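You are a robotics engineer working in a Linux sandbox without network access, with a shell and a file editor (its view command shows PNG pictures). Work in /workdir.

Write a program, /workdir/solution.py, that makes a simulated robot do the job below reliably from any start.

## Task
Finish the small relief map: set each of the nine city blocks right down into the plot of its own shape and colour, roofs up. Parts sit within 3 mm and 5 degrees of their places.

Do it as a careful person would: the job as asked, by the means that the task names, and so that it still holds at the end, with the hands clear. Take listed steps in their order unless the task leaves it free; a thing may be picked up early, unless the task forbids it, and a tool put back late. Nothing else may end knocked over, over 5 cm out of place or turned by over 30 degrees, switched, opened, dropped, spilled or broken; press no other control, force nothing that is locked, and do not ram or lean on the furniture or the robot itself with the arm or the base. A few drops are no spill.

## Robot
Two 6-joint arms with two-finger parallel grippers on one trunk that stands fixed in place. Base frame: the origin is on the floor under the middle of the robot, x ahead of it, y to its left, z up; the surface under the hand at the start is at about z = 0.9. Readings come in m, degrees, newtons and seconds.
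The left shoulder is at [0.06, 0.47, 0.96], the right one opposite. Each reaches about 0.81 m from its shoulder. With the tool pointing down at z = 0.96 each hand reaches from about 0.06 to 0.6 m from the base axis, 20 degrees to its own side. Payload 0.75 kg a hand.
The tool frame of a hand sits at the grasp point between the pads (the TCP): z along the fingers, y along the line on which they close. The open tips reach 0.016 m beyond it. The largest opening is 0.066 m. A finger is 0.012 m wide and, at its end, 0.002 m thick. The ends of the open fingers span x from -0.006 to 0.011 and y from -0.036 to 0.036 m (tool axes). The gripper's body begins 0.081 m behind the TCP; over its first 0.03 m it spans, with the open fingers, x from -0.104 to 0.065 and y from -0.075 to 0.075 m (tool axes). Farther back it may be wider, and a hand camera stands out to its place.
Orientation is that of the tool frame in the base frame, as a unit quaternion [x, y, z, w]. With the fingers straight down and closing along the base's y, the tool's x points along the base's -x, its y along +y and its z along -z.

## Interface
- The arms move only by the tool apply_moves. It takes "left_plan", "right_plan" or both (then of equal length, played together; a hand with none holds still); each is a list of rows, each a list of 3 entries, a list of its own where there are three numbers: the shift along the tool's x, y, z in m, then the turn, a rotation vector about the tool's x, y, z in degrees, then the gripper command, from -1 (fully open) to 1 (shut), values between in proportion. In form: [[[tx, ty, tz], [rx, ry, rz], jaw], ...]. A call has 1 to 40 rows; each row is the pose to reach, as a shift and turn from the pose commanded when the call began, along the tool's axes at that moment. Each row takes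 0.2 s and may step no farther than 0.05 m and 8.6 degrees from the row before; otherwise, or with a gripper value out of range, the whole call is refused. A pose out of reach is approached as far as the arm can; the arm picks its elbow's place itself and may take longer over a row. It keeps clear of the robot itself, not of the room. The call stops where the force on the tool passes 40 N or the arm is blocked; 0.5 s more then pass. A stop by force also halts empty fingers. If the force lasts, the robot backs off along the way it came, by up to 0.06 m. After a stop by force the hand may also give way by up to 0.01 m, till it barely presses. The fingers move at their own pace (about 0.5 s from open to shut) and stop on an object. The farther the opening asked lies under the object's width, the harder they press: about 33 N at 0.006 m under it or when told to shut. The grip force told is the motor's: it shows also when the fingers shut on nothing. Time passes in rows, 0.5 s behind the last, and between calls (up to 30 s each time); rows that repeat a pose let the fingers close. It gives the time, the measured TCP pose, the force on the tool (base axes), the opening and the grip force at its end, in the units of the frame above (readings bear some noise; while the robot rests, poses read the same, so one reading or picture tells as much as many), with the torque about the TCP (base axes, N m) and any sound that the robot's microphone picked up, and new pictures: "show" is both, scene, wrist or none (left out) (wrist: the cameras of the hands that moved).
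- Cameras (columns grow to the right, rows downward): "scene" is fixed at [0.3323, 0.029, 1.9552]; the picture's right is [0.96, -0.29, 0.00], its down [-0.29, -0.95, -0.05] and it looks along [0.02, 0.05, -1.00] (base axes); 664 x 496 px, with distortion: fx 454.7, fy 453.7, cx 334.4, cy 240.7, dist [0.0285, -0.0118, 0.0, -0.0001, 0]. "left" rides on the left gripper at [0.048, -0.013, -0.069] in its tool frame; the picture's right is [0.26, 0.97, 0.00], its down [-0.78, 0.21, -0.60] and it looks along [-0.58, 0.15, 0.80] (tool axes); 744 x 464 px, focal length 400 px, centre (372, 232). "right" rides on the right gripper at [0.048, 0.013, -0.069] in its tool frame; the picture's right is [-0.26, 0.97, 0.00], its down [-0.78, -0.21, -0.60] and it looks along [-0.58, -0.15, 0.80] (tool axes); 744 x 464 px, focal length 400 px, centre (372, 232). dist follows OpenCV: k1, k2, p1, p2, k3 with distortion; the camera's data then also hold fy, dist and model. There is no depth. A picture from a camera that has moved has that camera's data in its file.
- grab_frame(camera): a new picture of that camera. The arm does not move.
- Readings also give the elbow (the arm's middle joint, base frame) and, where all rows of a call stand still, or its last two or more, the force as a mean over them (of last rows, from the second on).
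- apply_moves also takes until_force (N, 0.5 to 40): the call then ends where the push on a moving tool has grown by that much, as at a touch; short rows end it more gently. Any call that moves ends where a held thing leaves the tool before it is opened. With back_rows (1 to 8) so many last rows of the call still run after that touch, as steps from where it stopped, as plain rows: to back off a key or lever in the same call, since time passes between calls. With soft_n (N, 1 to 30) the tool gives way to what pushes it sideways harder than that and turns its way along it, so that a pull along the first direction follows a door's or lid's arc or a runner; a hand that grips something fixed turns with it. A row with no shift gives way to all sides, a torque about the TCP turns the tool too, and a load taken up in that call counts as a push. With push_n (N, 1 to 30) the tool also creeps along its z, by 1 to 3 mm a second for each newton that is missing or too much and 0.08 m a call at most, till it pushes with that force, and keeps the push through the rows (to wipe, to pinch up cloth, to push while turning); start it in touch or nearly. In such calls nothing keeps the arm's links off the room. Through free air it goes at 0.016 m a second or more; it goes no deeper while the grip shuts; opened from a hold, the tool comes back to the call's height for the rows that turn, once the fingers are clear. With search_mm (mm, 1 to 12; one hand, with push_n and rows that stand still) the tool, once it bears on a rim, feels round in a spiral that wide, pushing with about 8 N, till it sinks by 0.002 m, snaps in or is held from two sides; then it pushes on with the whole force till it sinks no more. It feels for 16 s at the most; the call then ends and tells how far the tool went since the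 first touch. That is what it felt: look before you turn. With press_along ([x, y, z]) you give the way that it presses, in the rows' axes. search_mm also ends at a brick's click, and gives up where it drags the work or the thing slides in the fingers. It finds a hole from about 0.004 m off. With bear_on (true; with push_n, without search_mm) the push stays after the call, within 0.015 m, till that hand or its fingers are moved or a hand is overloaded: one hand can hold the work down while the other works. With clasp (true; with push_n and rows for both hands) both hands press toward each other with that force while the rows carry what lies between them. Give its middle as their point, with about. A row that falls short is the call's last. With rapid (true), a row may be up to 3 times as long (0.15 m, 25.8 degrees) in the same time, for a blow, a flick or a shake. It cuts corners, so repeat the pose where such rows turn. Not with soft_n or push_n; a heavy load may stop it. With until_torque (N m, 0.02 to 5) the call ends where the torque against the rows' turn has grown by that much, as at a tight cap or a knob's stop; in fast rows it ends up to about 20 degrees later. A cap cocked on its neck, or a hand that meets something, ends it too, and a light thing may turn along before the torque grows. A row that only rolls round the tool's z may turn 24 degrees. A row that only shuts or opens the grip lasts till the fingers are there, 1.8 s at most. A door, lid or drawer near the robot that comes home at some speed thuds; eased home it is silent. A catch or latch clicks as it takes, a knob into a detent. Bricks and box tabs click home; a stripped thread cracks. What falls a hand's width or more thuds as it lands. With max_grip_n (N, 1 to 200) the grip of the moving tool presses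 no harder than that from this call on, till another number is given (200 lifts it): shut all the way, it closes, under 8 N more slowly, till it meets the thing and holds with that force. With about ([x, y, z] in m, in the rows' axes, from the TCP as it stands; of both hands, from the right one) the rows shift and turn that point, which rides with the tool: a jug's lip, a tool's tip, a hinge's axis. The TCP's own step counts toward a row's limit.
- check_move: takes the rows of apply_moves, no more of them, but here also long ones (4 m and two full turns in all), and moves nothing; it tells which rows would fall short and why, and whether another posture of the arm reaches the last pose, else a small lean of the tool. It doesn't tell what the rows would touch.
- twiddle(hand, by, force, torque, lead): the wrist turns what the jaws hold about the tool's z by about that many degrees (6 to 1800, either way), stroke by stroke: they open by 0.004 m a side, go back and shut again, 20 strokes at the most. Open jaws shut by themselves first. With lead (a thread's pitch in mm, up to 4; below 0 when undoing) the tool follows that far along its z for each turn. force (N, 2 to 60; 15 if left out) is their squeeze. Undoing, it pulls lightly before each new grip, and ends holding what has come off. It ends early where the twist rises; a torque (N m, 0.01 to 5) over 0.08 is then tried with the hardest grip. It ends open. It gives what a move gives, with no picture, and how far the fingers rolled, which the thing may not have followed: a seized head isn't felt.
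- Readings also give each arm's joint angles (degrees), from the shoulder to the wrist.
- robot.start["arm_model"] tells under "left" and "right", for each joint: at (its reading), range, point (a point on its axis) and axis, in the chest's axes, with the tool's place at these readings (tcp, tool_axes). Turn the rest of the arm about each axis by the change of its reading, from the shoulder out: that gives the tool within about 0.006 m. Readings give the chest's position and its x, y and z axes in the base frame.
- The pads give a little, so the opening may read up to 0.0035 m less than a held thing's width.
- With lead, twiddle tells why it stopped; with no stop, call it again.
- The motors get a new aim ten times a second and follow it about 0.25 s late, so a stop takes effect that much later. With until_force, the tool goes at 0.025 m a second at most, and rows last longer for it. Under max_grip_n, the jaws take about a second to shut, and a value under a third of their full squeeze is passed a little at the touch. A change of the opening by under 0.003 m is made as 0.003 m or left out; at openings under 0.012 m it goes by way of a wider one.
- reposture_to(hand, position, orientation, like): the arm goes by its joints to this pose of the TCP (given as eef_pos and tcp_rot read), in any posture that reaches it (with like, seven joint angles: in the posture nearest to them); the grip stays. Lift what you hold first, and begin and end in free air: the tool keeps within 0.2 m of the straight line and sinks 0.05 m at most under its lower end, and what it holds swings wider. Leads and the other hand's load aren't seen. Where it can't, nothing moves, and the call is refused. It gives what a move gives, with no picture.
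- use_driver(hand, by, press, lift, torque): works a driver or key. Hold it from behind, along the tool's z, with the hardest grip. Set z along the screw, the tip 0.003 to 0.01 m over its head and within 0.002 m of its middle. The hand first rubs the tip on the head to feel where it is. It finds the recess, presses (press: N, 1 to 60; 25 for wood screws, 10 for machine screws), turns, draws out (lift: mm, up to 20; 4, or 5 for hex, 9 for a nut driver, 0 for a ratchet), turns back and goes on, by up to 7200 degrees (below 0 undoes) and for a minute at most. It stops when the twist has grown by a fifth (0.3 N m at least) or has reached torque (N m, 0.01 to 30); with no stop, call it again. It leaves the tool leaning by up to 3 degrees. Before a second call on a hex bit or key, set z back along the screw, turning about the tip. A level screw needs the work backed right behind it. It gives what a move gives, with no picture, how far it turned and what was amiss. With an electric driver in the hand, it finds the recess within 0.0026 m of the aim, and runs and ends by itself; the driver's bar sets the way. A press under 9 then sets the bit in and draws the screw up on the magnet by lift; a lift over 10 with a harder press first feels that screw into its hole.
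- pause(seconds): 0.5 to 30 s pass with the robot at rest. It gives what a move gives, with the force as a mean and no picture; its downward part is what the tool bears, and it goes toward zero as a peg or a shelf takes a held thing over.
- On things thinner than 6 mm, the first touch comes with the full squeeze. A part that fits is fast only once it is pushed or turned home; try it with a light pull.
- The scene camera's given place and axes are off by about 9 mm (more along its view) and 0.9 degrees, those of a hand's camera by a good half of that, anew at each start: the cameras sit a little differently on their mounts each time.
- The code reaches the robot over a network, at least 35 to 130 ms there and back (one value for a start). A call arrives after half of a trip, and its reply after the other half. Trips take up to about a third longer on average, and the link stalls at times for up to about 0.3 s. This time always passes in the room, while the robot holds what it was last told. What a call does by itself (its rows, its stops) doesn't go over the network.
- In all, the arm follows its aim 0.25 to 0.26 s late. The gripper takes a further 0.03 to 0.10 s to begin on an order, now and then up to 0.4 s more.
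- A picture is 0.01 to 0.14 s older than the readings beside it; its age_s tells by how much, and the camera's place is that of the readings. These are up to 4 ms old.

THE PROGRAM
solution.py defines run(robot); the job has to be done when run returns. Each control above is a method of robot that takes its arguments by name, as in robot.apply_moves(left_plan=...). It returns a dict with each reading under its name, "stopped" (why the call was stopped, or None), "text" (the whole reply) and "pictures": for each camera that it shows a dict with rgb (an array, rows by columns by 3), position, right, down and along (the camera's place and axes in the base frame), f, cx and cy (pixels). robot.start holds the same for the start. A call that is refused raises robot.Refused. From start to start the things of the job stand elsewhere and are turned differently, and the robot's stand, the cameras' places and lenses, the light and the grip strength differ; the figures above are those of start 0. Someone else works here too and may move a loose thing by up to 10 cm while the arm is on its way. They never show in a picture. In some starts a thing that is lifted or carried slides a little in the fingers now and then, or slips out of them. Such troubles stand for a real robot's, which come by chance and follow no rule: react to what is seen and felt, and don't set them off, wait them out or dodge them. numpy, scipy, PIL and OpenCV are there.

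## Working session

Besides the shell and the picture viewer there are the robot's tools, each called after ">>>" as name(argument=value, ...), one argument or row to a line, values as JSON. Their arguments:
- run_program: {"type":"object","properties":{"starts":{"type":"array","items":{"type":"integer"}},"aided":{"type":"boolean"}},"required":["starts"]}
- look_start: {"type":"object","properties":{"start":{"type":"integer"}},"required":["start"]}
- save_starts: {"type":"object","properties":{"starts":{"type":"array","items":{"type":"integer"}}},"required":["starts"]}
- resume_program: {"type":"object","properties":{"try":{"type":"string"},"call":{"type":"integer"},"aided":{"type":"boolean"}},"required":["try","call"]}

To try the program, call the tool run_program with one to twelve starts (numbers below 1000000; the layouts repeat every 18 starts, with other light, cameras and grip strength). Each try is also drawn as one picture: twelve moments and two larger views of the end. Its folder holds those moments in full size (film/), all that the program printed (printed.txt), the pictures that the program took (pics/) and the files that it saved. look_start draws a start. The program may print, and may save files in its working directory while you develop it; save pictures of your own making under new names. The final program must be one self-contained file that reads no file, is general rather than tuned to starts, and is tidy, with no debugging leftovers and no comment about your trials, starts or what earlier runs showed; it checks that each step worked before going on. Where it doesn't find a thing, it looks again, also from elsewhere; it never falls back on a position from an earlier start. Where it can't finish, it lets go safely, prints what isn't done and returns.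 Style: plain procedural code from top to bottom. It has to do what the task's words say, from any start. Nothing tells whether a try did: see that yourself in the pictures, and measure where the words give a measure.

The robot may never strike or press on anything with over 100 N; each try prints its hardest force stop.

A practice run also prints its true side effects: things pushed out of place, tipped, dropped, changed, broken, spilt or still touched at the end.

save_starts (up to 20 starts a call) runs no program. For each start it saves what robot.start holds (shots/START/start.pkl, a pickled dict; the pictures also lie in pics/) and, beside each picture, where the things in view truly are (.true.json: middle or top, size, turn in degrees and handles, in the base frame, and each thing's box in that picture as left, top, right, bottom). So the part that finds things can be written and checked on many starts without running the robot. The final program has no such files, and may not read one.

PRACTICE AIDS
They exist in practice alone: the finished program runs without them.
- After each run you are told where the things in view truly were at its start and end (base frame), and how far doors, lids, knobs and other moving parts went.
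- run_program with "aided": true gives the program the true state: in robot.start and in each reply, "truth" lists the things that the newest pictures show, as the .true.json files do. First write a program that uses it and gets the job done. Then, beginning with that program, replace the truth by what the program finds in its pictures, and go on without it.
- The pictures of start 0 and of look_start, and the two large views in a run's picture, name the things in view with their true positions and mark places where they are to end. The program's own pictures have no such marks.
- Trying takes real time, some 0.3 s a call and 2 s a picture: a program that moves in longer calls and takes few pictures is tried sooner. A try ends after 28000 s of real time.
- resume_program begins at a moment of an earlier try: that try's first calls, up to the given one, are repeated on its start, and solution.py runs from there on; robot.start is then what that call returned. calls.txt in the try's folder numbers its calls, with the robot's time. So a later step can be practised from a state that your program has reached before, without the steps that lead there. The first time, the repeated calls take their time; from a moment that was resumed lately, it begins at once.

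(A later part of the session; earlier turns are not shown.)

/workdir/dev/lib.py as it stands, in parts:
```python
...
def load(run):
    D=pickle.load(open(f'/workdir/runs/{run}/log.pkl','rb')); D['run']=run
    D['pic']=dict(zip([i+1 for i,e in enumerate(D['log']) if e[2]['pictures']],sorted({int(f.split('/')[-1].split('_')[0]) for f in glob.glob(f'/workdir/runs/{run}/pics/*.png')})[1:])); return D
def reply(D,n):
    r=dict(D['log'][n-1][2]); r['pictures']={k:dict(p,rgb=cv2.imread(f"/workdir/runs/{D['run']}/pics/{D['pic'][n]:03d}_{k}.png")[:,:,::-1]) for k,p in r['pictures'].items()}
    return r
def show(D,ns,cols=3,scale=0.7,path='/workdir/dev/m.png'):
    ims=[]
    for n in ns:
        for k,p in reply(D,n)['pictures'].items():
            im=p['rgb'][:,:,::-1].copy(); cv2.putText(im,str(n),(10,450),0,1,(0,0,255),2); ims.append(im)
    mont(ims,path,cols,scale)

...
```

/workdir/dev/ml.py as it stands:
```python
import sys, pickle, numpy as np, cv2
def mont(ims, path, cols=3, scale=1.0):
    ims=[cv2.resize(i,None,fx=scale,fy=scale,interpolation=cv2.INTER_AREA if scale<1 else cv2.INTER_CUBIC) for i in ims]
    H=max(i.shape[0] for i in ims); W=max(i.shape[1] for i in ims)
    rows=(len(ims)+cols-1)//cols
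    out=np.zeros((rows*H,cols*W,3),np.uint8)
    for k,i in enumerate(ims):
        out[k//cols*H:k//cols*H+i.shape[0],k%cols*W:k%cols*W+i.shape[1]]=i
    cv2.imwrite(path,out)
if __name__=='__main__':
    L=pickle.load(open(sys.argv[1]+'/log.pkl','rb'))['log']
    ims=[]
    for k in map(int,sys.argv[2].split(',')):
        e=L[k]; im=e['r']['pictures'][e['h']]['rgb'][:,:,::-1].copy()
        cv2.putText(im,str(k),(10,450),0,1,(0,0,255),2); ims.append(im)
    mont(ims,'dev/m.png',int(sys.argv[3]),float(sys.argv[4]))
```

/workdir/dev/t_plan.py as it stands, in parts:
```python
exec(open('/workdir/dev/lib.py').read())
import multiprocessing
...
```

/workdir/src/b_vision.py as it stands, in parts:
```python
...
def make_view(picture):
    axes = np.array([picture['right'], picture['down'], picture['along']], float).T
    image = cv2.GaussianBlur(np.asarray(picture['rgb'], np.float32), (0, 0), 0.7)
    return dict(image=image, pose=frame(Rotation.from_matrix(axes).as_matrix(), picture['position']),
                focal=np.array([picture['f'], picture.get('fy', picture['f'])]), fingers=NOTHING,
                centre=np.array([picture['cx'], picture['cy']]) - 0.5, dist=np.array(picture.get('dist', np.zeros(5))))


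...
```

>>> run_program(
  starts=[27,19,22,28,30,33,20,21,24,25,26,18],
)

```text
start 27: the program ran to its end; ended at 889 s after 450 calls; force stops 0; side effects: none; picture: runs/016_start27/film.png
truly, at the start (base frame, m): small map board middle [0.452, 0.038, 0.909], turned -89.0 degrees; orange city block middle [0.647, -0.162, 0.912], turned 71.0 degrees; grey city block middle [0.546, 0.232, 0.913], turned -1.0 degrees; pink city block middle [0.426, -0.136, 0.912], turned -159.0 degrees; pink city block middle [0.416, 0.33, 0.912], turned 84.0 degrees; orange city block middle [0.425, -0.237, 0.912], turned -7.0 degrees; grey city block middle [0.531, 0.318, 0.913], turned 65.0 degrees; grey city block middle [0.522, -0.275, 0.912], turned 67.0 degrees; pink city block middle [0.42, 0.222, 0.913], turned 41.0 degrees; orange city block middle [0.597, -0.065, 0.912], turned -6.0 degrees
truly, at the end (base frame, m): small map board middle [0.458, 0.036, 0.909], turned -90.0 degrees; orange city block middle [0.402, 0.103, 0.924], turned -90.0 degrees; grey city block middle [0.405, 0.043, 0.925], turned -90.0 degrees; pink city block middle [0.41, -0.022, 0.924], turned -90.0 degrees; pink city block middle [0.459, 0.102, 0.924], turned -90.0 degrees; orange city block middle [0.459, 0.04, 0.924], turned -90.0 degrees; grey city block middle [0.457, -0.023, 0.925], turned -90.0 degrees; grey city block middle [0.515, 0.096, 0.924], turned -90.0 degrees; pink city block middle [0.511, 0.039, 0.925], turned -90.0 degrees; orange city block middle [0.508, -0.025, 0.924], turned -90.0 degrees
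All nine blocks sit in their plots.

start 19: the program ran to its end; ended at 832 s after 439 calls; force stops 0; side effects: none; picture: runs/016_start19/film.png
truly, at the start (base frame, m): small map board middle [0.447, -0.104, 0.909], turned 10.0 degrees; orange city block middle [0.617, -0.274, 0.912], turned 96.0 degrees; grey city block middle [0.524, 0.078, 0.913], turned -146.0 degrees; pink city block middle [0.388, -0.278, 0.912], turned -152.0 degrees; pink city block middle [0.392, 0.186, 0.912], turned 64.0 degrees; orange city block middle [0.363, -0.418, 0.912], turned -7.0 degrees; grey city block middle [0.522, 0.207, 0.913], turned -19.0 degrees; grey city block middle [0.463, -0.407, 0.912], turned 78.0 degrees; pink city block middle [0.368, 0.044, 0.913], turned -179.0 degrees; orange city block middle [0.51, -0.261, 0.912], turned -16.0 degrees
truly, at the end (base frame, m): small map board middle [0.451, -0.104, 0.909], turned 10.0 degrees; orange city block middle [0.395, -0.17, 0.924], turned 10.0 degrees; grey city block middle [0.452, -0.158, 0.925], turned 10.0 degrees; pink city block middle [0.517, -0.142, 0.924], turned 10.0 degrees; pink city block middle [0.386, -0.114, 0.924], turned 10.0 degrees; orange city block middle [0.447, -0.104, 0.924], turned 10.0 degrees; grey city block middle [0.509, -0.094, 0.925], turned 10.0 degrees; grey city block middle [0.382, -0.059, 0.924], turned 10.0 degrees; pink city block middle [0.438, -0.053, 0.925], turned 10.0 degrees; orange city block middle [0.501, -0.044, 0.924], turned 10.0 degrees
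All nine blocks sit in their plots.

start 22: the program ran to its end; ended at 685 s after 357 calls; force stops 0; side effects: none; picture: runs/016_start22/film.png
truly, at the start (base frame, m): small map board middle [0.39, -0.1, 0.909], turned -90.0 degrees; orange city block middle [0.624, -0.301, 0.912], turned 109.0 degrees; grey city block middle [0.422, 0.076, 0.913], turned 18.0 degrees; pink city block middle [0.329, -0.276, 0.912], turned 14.0 degrees; pink city block middle [0.331, 0.182, 0.912], turned 135.0 degrees; orange city block middle [0.324, -0.382, 0.912], turned 3.0 degrees; grey city block middle [0.437, 0.198, 0.913], turned -111.0 degrees; grey city block middle [0.406, -0.425, 0.912], turned 98.0 degrees; pink city block middle [0.305, 0.073, 0.913], turned 56.0 degrees; orange city block middle [0.526, -0.281, 0.912], turned -21.0 degrees; test sheet middle [0.66, 0.11, 0.9], its own corners [[0.56, 0.262, 0.9], [0.55, -0.035, 0.9], [0.76, -0.042, 0.9], [0.77, 0.255, 0.902]], 100% lying open; water glass middle [0.674, -0.145, 0.98], turned -90.0 degrees
truly, at the end (base frame, m): small map board middle [0.389, -0.09, 0.909], turned -91.0 degrees; orange city block middle [0.334, -0.023, 0.924], turned -91.0 degrees; grey city block middle [0.336, -0.082, 0.925], turned -91.0 degrees; pink city block middle [0.34, -0.149, 0.924], turned -91.0 degrees; pink city block middle [0.391, -0.024, 0.924], turned -90.0 degrees; orange city block middle [0.39, -0.087, 0.924], turned -90.0 degrees; grey city block middle [0.388, -0.15, 0.925], turned -91.0 degrees; grey city block middle [0.446, -0.031, 0.924], turned -90.0 degrees; pink city block middle [0.441, -0.088, 0.925], turned -90.0 degrees; orange city block middle [0.439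, -0.151, 0.924], turned -91.0 degrees
All nine blocks sit in their plots.

start 28: the program ran to its end; ended at 808 s after 451 calls; force stops 0; side effects: none; picture: runs/016_start28/film.png
truly, at the start (base frame, m): small map board middle [0.473, -0.106, 0.909], turned -92.0 degrees; orange city block middle [0.665, -0.301, 0.912], turned 118.0 degrees; grey city block middle [0.495, 0.073, 0.913], turned 63.0 degrees; pink city block middle [0.386, -0.275, 0.912], turned 35.0 degrees; pink city block middle [0.363, 0.186, 0.912], turned 56.0 degrees; orange city block middle [0.37, -0.418, 0.912], turned 3.0 degrees; grey city block middle [0.529, 0.184, 0.913], turned -126.0 degrees; grey city block middle [0.454, -0.376, 0.912], turned 86.0 degrees; pink city block middle [0.365, 0.058, 0.913], turned -172.0 degrees; orange city block middle [0.52, -0.291, 0.912], turned -8.0 degrees
truly, at the end (base frame, m): small map board middle [0.458, -0.109, 0.909], turned -90.0 degrees; orange city block middle [0.402, -0.043, 0.924], turned -90.0 degrees; grey city block middle [0.404, -0.101, 0.925], turned -90.0 degrees; pink city block middle [0.409, -0.168, 0.924], turned -90.0 degrees; pink city block middle [0.459, -0.044, 0.924], turned -90.0 degrees; orange city block middle [0.458, -0.106, 0.924], turned -89.0 degrees; grey city block middle [0.458, -0.169, 0.925], turned -89.0 degrees; grey city block middle [0.514, -0.049, 0.924], turned -90.0 degrees; pink city block middle [0.51, -0.106, 0.925], turned -90.0 degrees; orange city block middle [0.508, -0.17, 0.924], turned -90.0 degrees
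All nine blocks sit in their plots.

start 30: the program ran to its end; ended at 820 s after 440 calls; force stops 0; side effects: none; picture: runs/016_start30/film.png
truly, at the start (base frame, m): small map board middle [0.468, -0.111, 0.909], turned 0.0 degrees; orange city block middle [0.651, -0.32, 0.912], turned 77.0 degrees; grey city block middle [0.528, 0.079, 0.913], turned 5.0 degrees; pink city block middle [0.373, -0.299, 0.912], turned -172.0 degrees; pink city block middle [0.388, 0.204, 0.912], turned 81.0 degrees; orange city block middle [0.38, -0.424, 0.912], turned -11.0 degrees; grey city block middle [0.55, 0.196, 0.913], turned -146.0 degrees; grey city block middle [0.483, -0.404, 0.912], turned 93.0 degrees; pink city block middle [0.424, 0.069, 0.913], turned 169.0 degrees; orange city block middle [0.483, -0.3, 0.912], turned 0.0 degrees
truly, at the end (base frame, m): small map board middle [0.472, -0.104, 0.909], turned -1.0 degrees; orange city block middle [0.405, -0.158, 0.924], turned -1.0 degrees; grey city block middle [0.463, -0.157, 0.925], turned -1.0 degrees; pink city block middle [0.53, -0.154, 0.924], turned -1.0 degrees; pink city block middle [0.406, -0.102, 0.924], turned -1.0 degrees; orange city block middle [0.468, -0.104, 0.924], turned -1.0 degrees; grey city block middle [0.531, -0.106, 0.925], turned -1.0 degrees; grey city block middle [0.414, -0.047, 0.924], turned -1.0 degrees; pink city block middle [0.471, -0.053, 0.925], turned -1.0 degrees; orange city block middle [0.533, -0.056, 0.924], turned -1.0 degrees
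All nine blocks sit in their plots.

start 33: the program ran to its end; ended at 844 s after 440 calls; force stops 0; side effects: none; picture: runs/016_start33/film.png
truly, at the start (base frame, m): small map board middle [0.473, -0.141, 0.909], turned 88.0 degrees; orange city block middle [0.67, -0.325, 0.912], turned 102.0 degrees; grey city block middle [0.578, 0.021, 0.913], turned 18.0 degrees; pink city block middle [0.43, -0.329, 0.912], turned -176.0 degrees; pink city block middle [0.412, 0.151, 0.912], turned 85.0 degrees; orange city block middle [0.417, -0.473, 0.912], turned -10.0 degrees; grey city block middle [0.555, 0.129, 0.913], turned -137.0 degrees; grey city block middle [0.522, -0.465, 0.912], turned 100.0 degrees; pink city block middle [0.404, 0.051, 0.913], turned -166.0 degrees; orange city block middle [0.581, -0.326, 0.912], turned 36.0 degrees
truly, at the end (base frame, m): small map board middle [0.474, -0.142, 0.909], turned 88.0 degrees; orange city block middle [0.526, -0.211, 0.924], turned 88.0 degrees; grey city block middle [0.526, -0.153, 0.925], turned 88.0 degrees; pink city block middle [0.525, -0.086, 0.924], turned 88.0 degrees; pink city block middle [0.469, -0.209, 0.924], turned 88.0 degrees; orange city block middle [0.473, -0.146, 0.924], turned 88.0 degrees; grey city block middle [0.477, -0.083, 0.925], turned 88.0 degrees; grey city block middle [0.415, -0.2, 0.924], turned 88.0 degrees; pink city block middle [0.421, -0.144, 0.925], turned 88.0 degrees; orange city block middle [0.426, -0.08, 0.924], turned 87.0 degrees
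All nine blocks sit in their plots.

start 20: the program ran to its end; ended at 651 s after 334 calls; force stops 0; side effects: none; picture: runs/016_start20/film.png
truly, at the start (base frame, m): small map board middle [0.401, -0.159, 0.909], turned -91.0 degrees; orange city block middle [0.481, -0.477, 0.912], turned 102.0 degrees; grey city block middle [0.493, 0.023, 0.913], turned -31.0 degrees; pink city block middle [0.328, -0.343, 0.912], turned -165.0 degrees; pink city block middle [0.318, 0.15, 0.912], turned -7.0 degrees; orange city block middle [0.314, -0.443, 0.912], turned -1.0 degrees; grey city block middle [0.469, 0.121, 0.913], turned 147.0 degrees; grey city block middle [0.406, -0.443, 0.912], turned 93.0 degrees; pink city block middle [0.311, 0.037, 0.913], turned -99.0 degrees; orange city block middle [0.473, -0.342, 0.912], turned 8.0 degrees; water glass middle [0.674, -0.195, 0.98], turned -90.0 degrees
truly, at the end (base frame, m): small map board middle [0.403, -0.158, 0.909], turned -91.0 degrees; orange city block middle [0.349, -0.091, 0.924], turned -91.0 degrees; grey city block middle [0.35, -0.149, 0.925], turned -91.0 degrees; pink city block middle [0.353, -0.216, 0.924], turned -91.0 degrees; pink city block middle [0.405, -0.093, 0.924], turned -91.0 degrees; orange city block middle [0.404, -0.156, 0.924], turned -91.0 degrees; grey city block middle [0.401, -0.218, 0.925], turned -91.0 degrees; grey city block middle [0.461, -0.1, 0.924], turned -91.0 degrees; pink city block middle [0.456, -0.157, 0.925], turned -91.0 degrees; orange city block middle [0.452, -0.219, 0.924], turned -91.0 degrees
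All nine blocks sit in their plots.

start 21: the program ran to its end; ended at 708 s after 366 calls; force stops 0; side effects: none; picture: runs/016_start21/film.png
truly, at the start (base frame, m): small map board middle [0.409, -0.138, 0.909], turned -174.0 degrees; orange city block middle [0.552, -0.323, 0.912], turned 82.0 degrees; grey city block middle [0.435, 0.035, 0.913], turned -78.0 degrees; pink city block middle [0.329, -0.318, 0.912], turned 167.0 degrees; pink city block middle [0.308, 0.108, 0.912], turned 63.0 degrees; orange city block middle [0.324, -0.438, 0.912], turned -2.0 degrees; grey city block middle [0.502, 0.054, 0.913], turned -89.0 degrees; grey city block middle [0.433, -0.456, 0.912], turned 89.0 degrees; pink city block middle [0.319, 0.018, 0.913], turned 169.0 degrees; orange city block middle [0.452, -0.313, 0.912], turned -18.0 degrees; water glass middle [0.674, -0.195, 0.98], turned -90.0 degrees
truly, at the end (base frame, m): small map board middle [0.411, -0.138, 0.909], turned -174.0 degrees; orange city block middle [0.47, -0.076, 0.924], turned -174.0 degrees; grey city block middle [0.414, -0.084, 0.925], turned -174.0 degrees; pink city block middle [0.348, -0.097, 0.924], turned -174.0 degrees; pink city block middle [0.476, -0.131, 0.924], turned -174.0 degrees; orange city block middle [0.414, -0.139, 0.924], turned -174.0 degrees; grey city block middle [0.352, -0.144, 0.925], turned -173.0 degrees; grey city block middle [0.476, -0.188, 0.924], turned -174.0 degrees; pink city block middle [0.419, -0.189, 0.925], turned -174.0 degrees; orange city block middle [0.357, -0.195, 0.924], turned -174.0 degrees
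All nine blocks sit in their plots.

start 24: the program ran to its end; ended at 889 s after 434 calls; force stops 0; side effects: none; picture: runs/016_start24/film.png
truly, at the start (base frame, m): small map board middle [0.418, -0.056, 0.909], turned -102.0 degrees; orange city block middle [0.572, -0.3, 0.912], turned 79.0 degrees; grey city block middle [0.504, 0.129, 0.913], turned 120.0 degrees; pink city block middle [0.363, -0.241, 0.912], turned -175.0 degrees; pink city block middle [0.371, 0.238, 0.912], turned 85.0 degrees; orange city block middle [0.384, -0.382, 0.912], turned -31.0 degrees; grey city block middle [0.499, 0.241, 0.913], turned 124.0 degrees; grey city block middle [0.485, -0.32, 0.912], turned 85.0 degrees; pink city block middle [0.371, 0.115, 0.913], turned 168.0 degrees; orange city block middle [0.611, -0.189, 0.912], turned 19.0 degrees
truly, at the end (base frame, m): small map board middle [0.415, -0.057, 0.909], turned -103.0 degrees; orange city block middle [0.376, 0.02, 0.924], turned -103.0 degrees; grey city block middle [0.365, -0.037, 0.925], turned -103.0 degrees; pink city block middle [0.354, -0.104, 0.924], turned -103.0 degrees; pink city block middle [0.431, 0.007, 0.924], turned -102.0 degrees; orange city block middle [0.416, -0.054, 0.924], turned -103.0 degrees; grey city block middle [0.402, -0.115, 0.925], turned -102.0 degrees; grey city block middle [0.483, -0.011, 0.924], turned -102.0 degrees; pink city block middle [0.466, -0.066, 0.925], turned -102.0 degrees; orange city block middle [0.451, -0.126, 0.924], turned -103.0 degrees
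All nine blocks sit in their plots.

start 25: the program ran to its end; ended at 753 s after 364 calls; force stops 0; side effects: none; picture: runs/016_start25/film.png
truly, at the start (base frame, m): small map board middle [0.368, -0.145, 0.909], turned -86.0 degrees; orange city block middle [0.575, -0.35, 0.912], turned 118.0 degrees; grey city block middle [0.456, 0.08, 0.913], turned -40.0 degrees; pink city block middle [0.331, -0.319, 0.912], turned -155.0 degrees; pink city block middle [0.339, 0.147, 0.912], turned -64.0 degrees; orange city block middle [0.32, -0.425, 0.912], turned 4.0 degrees; grey city block middle [0.465, 0.177, 0.913], turned 171.0 degrees; grey city block middle [0.418, -0.456, 0.912], turned 59.0 degrees; pink city block middle [0.305, 0.03, 0.913], turned 168.0 degrees; orange city block middle [0.541, -0.259, 0.912], turned -18.0 degrees; water glass middle [0.674, -0.195, 0.98], turned -90.0 degrees
truly, at the end (base frame, m): small map board middle [0.367, -0.143, 0.909], turned -86.0 degrees; orange city block middle [0.308, -0.081, 0.924], turned -86.0 degrees; grey city block middle [0.314, -0.139, 0.925], turned -86.0 degrees; pink city block middle [0.322, -0.205, 0.924], turned -86.0 degrees; pink city block middle [0.363, -0.078, 0.924], turned -86.0 degrees; orange city block middle [0.368, -0.141, 0.924], turned -86.0 degrees; grey city block middle [0.37, -0.202, 0.925], turned -86.0 degrees; grey city block middle [0.419, -0.08, 0.924], turned -86.0 degrees; pink city block middle [0.419, -0.138, 0.925], turned -86.0 degrees; orange city block middle [0.422, -0.199, 0.924], turned -86.0 degrees
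All nine blocks sit in their plots.

start 26: the program ran to its end; ended at 780 s after 395 calls; force stops 0; side effects: none; picture: runs/016_start26/film.png
truly, at the start (base frame, m): small map board middle [0.406, -0.148, 0.909], turned -94.0 degrees; orange city block middle [0.536, -0.434, 0.912], turned 70.0 degrees; grey city block middle [0.468, 0.062, 0.913], turned 10.0 degrees; pink city block middle [0.293, -0.341, 0.912], turned 11.0 degrees; pink city block middle [0.321, 0.138, 0.912], turned 52.0 degrees; orange city block middle [0.332, -0.432, 0.912], turned -9.0 degrees; grey city block middle [0.453, 0.151, 0.913], turned 42.0 degrees; grey city block middle [0.419, -0.454, 0.912], turned 87.0 degrees; pink city block middle [0.326, 0.042, 0.913], turned 173.0 degrees; orange city block middle [0.446, -0.335, 0.912], turned 24.0 degrees; test sheet middle [0.66, 0.06, 0.9], its own corners [[0.56, 0.212, 0.9], [0.55, -0.085, 0.9], [0.76, -0.092, 0.9], [0.77, 0.204, 0.902]], 100% lying open; water glass middle [0.674, -0.195, 0.98], turned -90.0 degrees
truly, at the end (base frame, m): small map board middle [0.394, -0.15, 0.909], turned -95.0 degrees; orange city block middle [0.344, -0.079, 0.924], turned -94.0 degrees; grey city block middle [0.342, -0.138, 0.925], turned -95.0 degrees; pink city block middle [0.341, -0.205, 0.924], turned -95.0 degrees; pink city block middle [0.399, -0.085, 0.924], turned -95.0 degrees; orange city block middle [0.395, -0.147, 0.924], turned -95.0 degrees; grey city block middle [0.388, -0.209, 0.925], turned -95.0 degrees; grey city block middle [0.455, -0.096, 0.924], turned -95.0 degrees; pink city block middle [0.446, -0.152, 0.925], turned -95.0 degrees; orange city block middle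 [0.439, -0.214, 0.924], turned -95.0 degrees
All nine blocks sit in their plots.

start 18: the program ran to its end; ended at 736 s after 386 calls; force stops 0; side effects: none; picture: runs/016_start18/film.png
truly, at the start (base frame, m): small map board middle [0.404, 0.025, 0.909], turned -92.0 degrees; orange city block middle [0.437, -0.279, 0.912], turned 114.0 degrees; grey city block middle [0.497, 0.231, 0.913], turned 135.0 degrees; pink city block middle [0.34, -0.189, 0.912], turned -170.0 degrees; pink city block middle [0.304, 0.298, 0.912], turned 26.0 degrees; orange city block middle [0.34, -0.281, 0.912], turned -7.0 degrees; grey city block middle [0.441, 0.313, 0.913], turned 177.0 degrees; grey city block middle [0.444, -0.387, 0.912], turned 23.0 degrees; pink city block middle [0.356, 0.192, 0.913], turned 22.0 degrees; orange city block middle [0.512, -0.174, 0.912], turned 9.0 degrees; yellow paint dish middle [0.631, -0.312, 0.918], turned 70.0 degrees
truly, at the end (base frame, m): small map board middle [0.402, 0.03, 0.909], turned -91.0 degrees; orange city block middle [0.348, 0.098, 0.924], turned -91.0 degrees; grey city block middle [0.349, 0.04, 0.925], turned -91.0 degrees; pink city block middle [0.352, -0.027, 0.924], turned -91.0 degrees; pink city block middle [0.405, 0.096, 0.924], turned -91.0 degrees; orange city block middle [0.402, 0.034, 0.924], turned -91.0 degrees; grey city block middle [0.4, -0.029, 0.925], turned -91.0 degrees; grey city block middle [0.46, 0.088, 0.924], turned -91.0 degrees; pink city block middle [0.454, 0.031, 0.925], turned -91.0 degrees; orange city block middle [0.45, -0.032, 0.924], turned -91.0 degrees
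All nine blocks sit in their plots.
```

```bash
cd /workdir && python dev/summ.py 016 | cut -c1-330 | awk 'length>56 || /#####/'; grep -h "!!" runs/016_*/notes.txt | cut -c1-200 | head
```

```text
##### 016_start18
 [338] b0 l plot 0.8: c2 a i s d d R![1.11, 1.76, 0.66, -0.56, 1.01, -0.59]
##### 016_start19
 [62] b4 r plot 0.0: <64 block [4.0, 0.23, 0.06, 0.54, -0.02, -0.02, 0.01, 0.1]> <66 hunt 4 0.93 L0> <sb 0.91>
 [68] b8 r plot 0.1: <79 held [0.9, 4.1, 0.3, -0.52, 0.39, 1.31, -0.05]> c3 a i s d R
 [165] b3 l plot 2.2: c1 <187 held [0.81, 0.41, -2.66, 0.15, 1.56, 0.33, 0.51]> a a i s d d R
 [212] b1 l STOP 4.2: <229 held [0.87, 3.47, -2.05, -5.91, -1.38, -9.73, -0.32]> putdown
 [265] b5 l STOP 4.4: putdown <279 held [0.93, -3.01, 0.08, 0.1, 0.26, -0.92, -0.02]>
##### 016_start20
##### 016_start21
 [305] b5 l STOP 4.8: <308 block [5.0, 0.78, -1.16, -1.68, 1.38, 0.31, 0.29, 0.43]> putdown
##### 016_start22
 <sb 0.94> calib 0.4546007957739875 1 <sb 0.94> <31 scene block 4 0.98 [ 0.31 -0.38] 2.97909>
##### 016_start24
##### 016_start25
 [120] b0 r plot 0.0: <131 held [0.78, 4.46, 0.83, 0.37, 2.8, 3.22, -0.24]> c2 a a i s d R
 [185] b1 r plot 0.2: <200 held [0.86, 5.45, 1.24, -10.16, -0.35, -14.87, -0.2]> c1 a i s R
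 [259] b3 r plot 1.8: SLIP <271 LOST 3 [ 0.34 -0.08  0.99]> <274 hunt 3 0.94 L0> <sb 0.79>
##### 016_start26
 <sb 0.97> calib 0.7079444261520925 1 <sb 0.96> <33 scene block 6 0.97 [ 0.54 -0.44] 68.2570> <33 scene block 4 0.88 [ 0.34 -0.43] -8.2916>
##### 016_start27
 [261] b0 l plot 1.5: <275 at grasp [1.69, 0.23, -3.17, -0.36, 0.84, 0.17, 0.016]> <278 held [0.95, 6.29, -0.54, 1.29, 1.44, 1.62, -1.92]> c2 a i s d R <305 hunt 2 0.89 L1> <305 hunt 6 0.92 L0>
 [366] b6 r STOP 13.8: <374 width [36.7, 42.2]> <376 held [0.91, 1.3, -0.49, 0.73, 1.44, 0.5, -6.08]> putdown
 [385] b6 l plot 2.0: <388 block [6.0, 0.18, 6.66, -11.18, 0.05, 0.0, 0.01, -2.79]> <391 hunt 6 0.95 L0> <sb 0.73>
##### 016_start28
 [337] b7 r plot 0.3: c0 a i s s s d d R <389 hunt 6 0.95 L1>
##### 016_start30
 [56] b0 r plot 0.0: <68 held [0.81, 4.0, 0.96, -1.61, 2.93, 2.15, 0.03]> c2 a a i s d R
 [270] b5 l STOP 4.6: putdown <282 held [0.85, -3.66, -0.11, -0.36, 0.26, -1.21, -0.09]>
 [343] b7 r plot 0.2: <352 held [0.87, 4.25, -0.86, -0.02, -0.29, 2.35, -0.03]> c0 a i s d R <375 hunt 6 0.93 L0>
##### 016_start33
 [31] b2 r plot 0.0: <46 held [0.86, 3.43, -0.3, -0.36, -0.81, 0.7, -0.07]> c3 a i s d R
 [331] b6 r plot 0.0: c2 a i s s d R![1.87, -0.49, 0.93, 0.3, -0.84, 0.34] <372 hunt 7 0.81 L0>
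 [372] b7 l STOP 13.4: <381 width [43.9, 49.4]> <383 held [0.82, 2.02, -0.03, -0.57, -1.62, 0.0, -6.8]> putdown
[270]    !! stopped in row 10 (right hand): the held thing left the tool; the commanded pose is now the measured one ['stopped in row 10 (right hand): the held thing left the tool; the commanded pose 
```

View /workdir/runs/016_start27/film.png

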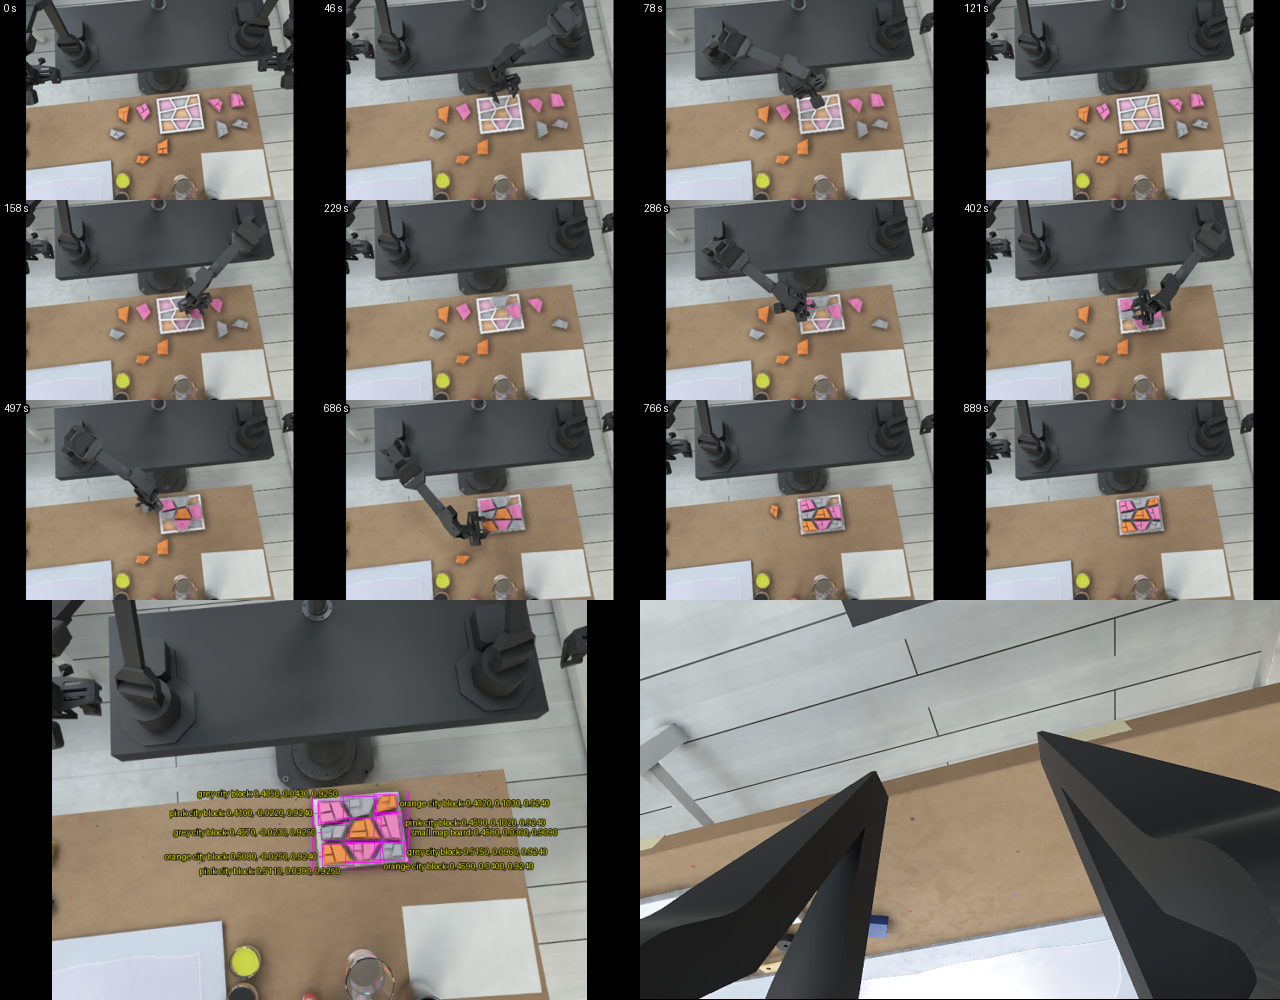

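```bash
cd /workdir && cat > dev/t2.py <<'E'
exec(open('/workdir/dev/lib.py').read())
ims=[]
for r,n in (('016_start22',31),('016_start26',33)):
    D=load(r); ims.append(reply(D,n)['pictures']['scene']['rgb'][:,:,::-1].copy()); print(D['start']['pictures']['scene']['position'],D['start']['pictures']['scene']['f'])
mont(ims,'dev/m.png',2,1)
E
python dev/t2.py; for r in runs/016_*; do grep "scene block" $r/notes.txt | head -9 | awk '{printf "%s:%s ", $4,$5}'; echo $r; done
```

```text
[ 0.61 -0.16  1.92] 490.0
[ 0.45 -0.2   1.95] 423.6
8:1.49 3:1.44 2:1.41 0:1.40 1:1.35 4:1.34 6:1.31 7:1.31 5:1.30 runs/016_start18
3:1.50 8:1.49 1:1.46 5:1.38 7:1.34 2:1.34 0:1.33 4:1.31 6:1.25 runs/016_start19
8:1.51 2:1.44 0:1.44 3:1.42 1:1.38 4:1.38 6:1.36 7:1.34 5:1.33 runs/016_start20
3:1.55 7:1.52 2:1.52 1:1.51 4:1.50 8:1.50 5:1.49 0:1.45 6:1.41 runs/016_start21
3:1.50 1:1.45 0:1.41 8:1.37 5:1.37 7:1.36 6:1.34 2:1.31 4:0.98 runs/016_start22
1:1.52 8:1.52 0:1.51 3:1.49 2:1.42 7:1.40 5:1.31 6:1.28 4:1.18 runs/016_start24
7:1.57 3:1.55 1:1.53 8:1.53 5:1.53 2:1.50 6:1.44 0:1.40 4:1.38 runs/016_start25
8:1.44 3:1.42 1:1.38 0:1.37 5:1.34 7:1.32 2:1.10 6:0.97 4:0.88 runs/016_start26
8:1.56 3:1.48 2:1.46 5:1.41 0:1.40 1:1.37 6:1.36 4:1.34 7:1.28 runs/016_start27
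7:1.57 1:1.54 8:1.53 3:1.52 2:1.49 5:1.49 0:1.46 6:1.40 4:1.33 runs/016_start28
8:1.54 1:1.53 3:1.52 2:1.50 4:1.47 5:1.46 6:1.43 7:1.40 0:1.38 runs/016_start30
3:1.52 8:1.52 2:1.50 1:1.50 4:1.44 5:1.43 7:1.42 0:1.37 6:1.35 runs/016_start33
```

View /workdir/dev/m.png

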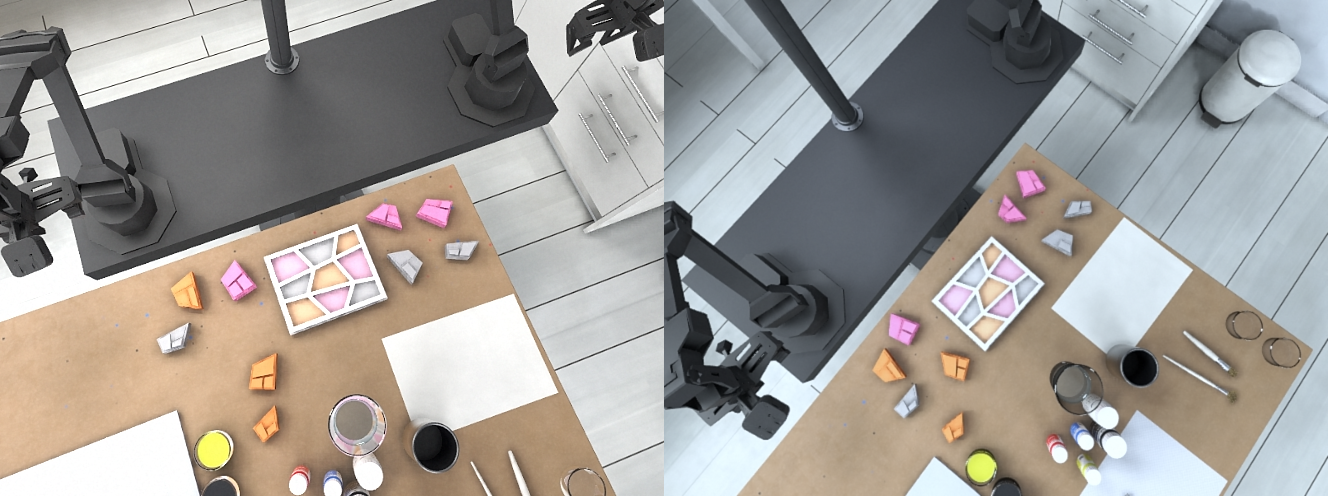

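>>> save_starts(
  starts=[22,26,24,200,201,202,203,204,205,206,207,208,209,210,211,212,213,214,215,216],
)

```text
shots/22: start.pkl, pics/000_scene.true.json, pics/000_right.true.json, pics/000_left.true.json
shots/26: start.pkl, pics/000_scene.true.json, pics/000_right.true.json, pics/000_left.true.json
shots/24: start.pkl, pics/000_scene.true.json, pics/000_right.true.json, pics/000_left.true.json
shots/200: start.pkl, pics/000_scene.true.json, pics/000_right.true.json, pics/000_left.true.json
shots/201: start.pkl, pics/000_scene.true.json, pics/000_right.true.json, pics/000_left.true.json
shots/202: start.pkl, pics/000_scene.true.json, pics/000_right.true.json, pics/000_left.true.json
shots/203: start.pkl, pics/000_scene.true.json, pics/000_right.true.json, pics/000_left.true.json
shots/204: start.pkl, pics/000_scene.true.json, pics/000_right.true.json, pics/000_left.true.json
shots/205: start.pkl, pics/000_scene.true.json, pics/000_right.true.json, pics/000_left.true.json
shots/206: start.pkl, pics/000_scene.true.json, pics/000_right.true.json, pics/000_left.true.json
shots/207: start.pkl, pics/000_scene.true.json, pics/000_right.true.json, pics/000_left.true.json
shots/208: start.pkl, pics/000_scene.true.json, pics/000_right.true.json, pics/000_left.true.json
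shots/209: start.pkl, pics/000_scene.true.json, pics/000_right.true.json, pics/000_left.true.json
shots/210: start.pkl, pics/000_scene.true.json, pics/000_right.true.json, pics/000_left.true.json
shots/211: start.pkl, pics/000_scene.true.json, pics/000_right.true.json, pics/000_left.true.json
shots/212: start.pkl, pics/000_scene.true.json, pics/000_right.true.json, pics/000_left.true.json
shots/213: start.pkl, pics/000_scene.true.json, pics/000_right.true.json, pics/000_left.true.json
shots/214: start.pkl, pics/000_scene.true.json, pics/000_right.true.json, pics/000_left.true.json
shots/215: start.pkl, pics/000_scene.true.json, pics/000_right.true.json, pics/000_left.true.json
shots/216: start.pkl, pics/000_scene.true.json, pics/000_right.true.json, pics/000_left.true.json
```

>>> save_starts(
  starts=[217,218,219,220,221,222,223,224,225,226,227,228,229,230,231,232,233,234,235,236],
)

```text
shots/217: start.pkl, pics/000_scene.true.json, pics/000_right.true.json, pics/000_left.true.json
shots/218: start.pkl, pics/000_scene.true.json, pics/000_right.true.json, pics/000_left.true.json
shots/219: start.pkl, pics/000_scene.true.json, pics/000_right.true.json, pics/000_left.true.json
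shots/220: start.pkl, pics/000_scene.true.json, pics/000_right.true.json, pics/000_left.true.json
shots/221: start.pkl, pics/000_scene.true.json, pics/000_right.true.json, pics/000_left.true.json
shots/222: start.pkl, pics/000_scene.true.json, pics/000_right.true.json, pics/000_left.true.json
shots/223: start.pkl, pics/000_scene.true.json, pics/000_right.true.json, pics/000_left.true.json
shots/224: start.pkl, pics/000_scene.true.json, pics/000_right.true.json, pics/000_left.true.json
shots/225: start.pkl, pics/000_scene.true.json, pics/000_right.true.json, pics/000_left.true.json
shots/226: start.pkl, pics/000_scene.true.json, pics/000_right.true.json, pics/000_left.true.json
shots/227: start.pkl, pics/000_scene.true.json, pics/000_right.true.json, pics/000_left.true.json
shots/228: start.pkl, pics/000_scene.true.json, pics/000_right.true.json, pics/000_left.true.json
shots/229: start.pkl, pics/000_scene.true.json, pics/000_right.true.json, pics/000_left.true.json
shots/230: start.pkl, pics/000_scene.true.json, pics/000_right.true.json, pics/000_left.true.json
shots/231: start.pkl, pics/000_scene.true.json, pics/000_right.true.json, pics/000_left.true.json
shots/232: start.pkl, pics/000_scene.true.json, pics/000_right.true.json, pics/000_left.true.json
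shots/233: start.pkl, pics/000_scene.true.json, pics/000_right.true.json, pics/000_left.true.json
shots/234: start.pkl, pics/000_scene.true.json, pics/000_right.true.json, pics/000_left.true.json
shots/235: start.pkl, pics/000_scene.true.json, pics/000_right.true.json, pics/000_left.true.json
shots/236: start.pkl, pics/000_scene.true.json, pics/000_right.true.json, pics/000_left.true.json
```

>>> save_starts(
  starts=[237,238,239,240,241,242,243,244,245,246,247,248,249,250,251,252,253,254,255,256],
)

```text
shots/237: start.pkl, pics/000_scene.true.json, pics/000_right.true.json, pics/000_left.true.json
shots/238: start.pkl, pics/000_scene.true.json, pics/000_right.true.json, pics/000_left.true.json
shots/239: start.pkl, pics/000_scene.true.json, pics/000_right.true.json, pics/000_left.true.json
shots/240: start.pkl, pics/000_scene.true.json, pics/000_right.true.json, pics/000_left.true.json
shots/241: start.pkl, pics/000_scene.true.json, pics/000_right.true.json, pics/000_left.true.json
shots/242: start.pkl, pics/000_scene.true.json, pics/000_right.true.json, pics/000_left.true.json
shots/243: start.pkl, pics/000_scene.true.json, pics/000_right.true.json, pics/000_left.true.json
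shots/244: start.pkl, pics/000_scene.true.json, pics/000_right.true.json, pics/000_left.true.json
shots/245: start.pkl, pics/000_scene.true.json, pics/000_right.true.json, pics/000_left.true.json
shots/246: start.pkl, pics/000_scene.true.json, pics/000_right.true.json, pics/000_left.true.json
shots/247: start.pkl, pics/000_scene.true.json, pics/000_right.true.json, pics/000_left.true.json
shots/248: start.pkl, pics/000_scene.true.json, pics/000_right.true.json, pics/000_left.true.json
shots/249: start.pkl, pics/000_scene.true.json, pics/000_right.true.json, pics/000_left.true.json
shots/250: start.pkl, pics/000_scene.true.json, pics/000_right.true.json, pics/000_left.true.json
shots/251: start.pkl, pics/000_scene.true.json, pics/000_right.true.json, pics/000_left.true.json
shots/252: start.pkl, pics/000_scene.true.json, pics/000_right.true.json, pics/000_left.true.json
shots/253: start.pkl, pics/000_scene.true.json, pics/000_right.true.json, pics/000_left.true.json
shots/254: start.pkl, pics/000_scene.true.json, pics/000_right.true.json, pics/000_left.true.json
shots/255: start.pkl, pics/000_scene.true.json, pics/000_right.true.json, pics/000_left.true.json
shots/256: start.pkl, pics/000_scene.true.json, pics/000_right.true.json, pics/000_left.true.json
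```

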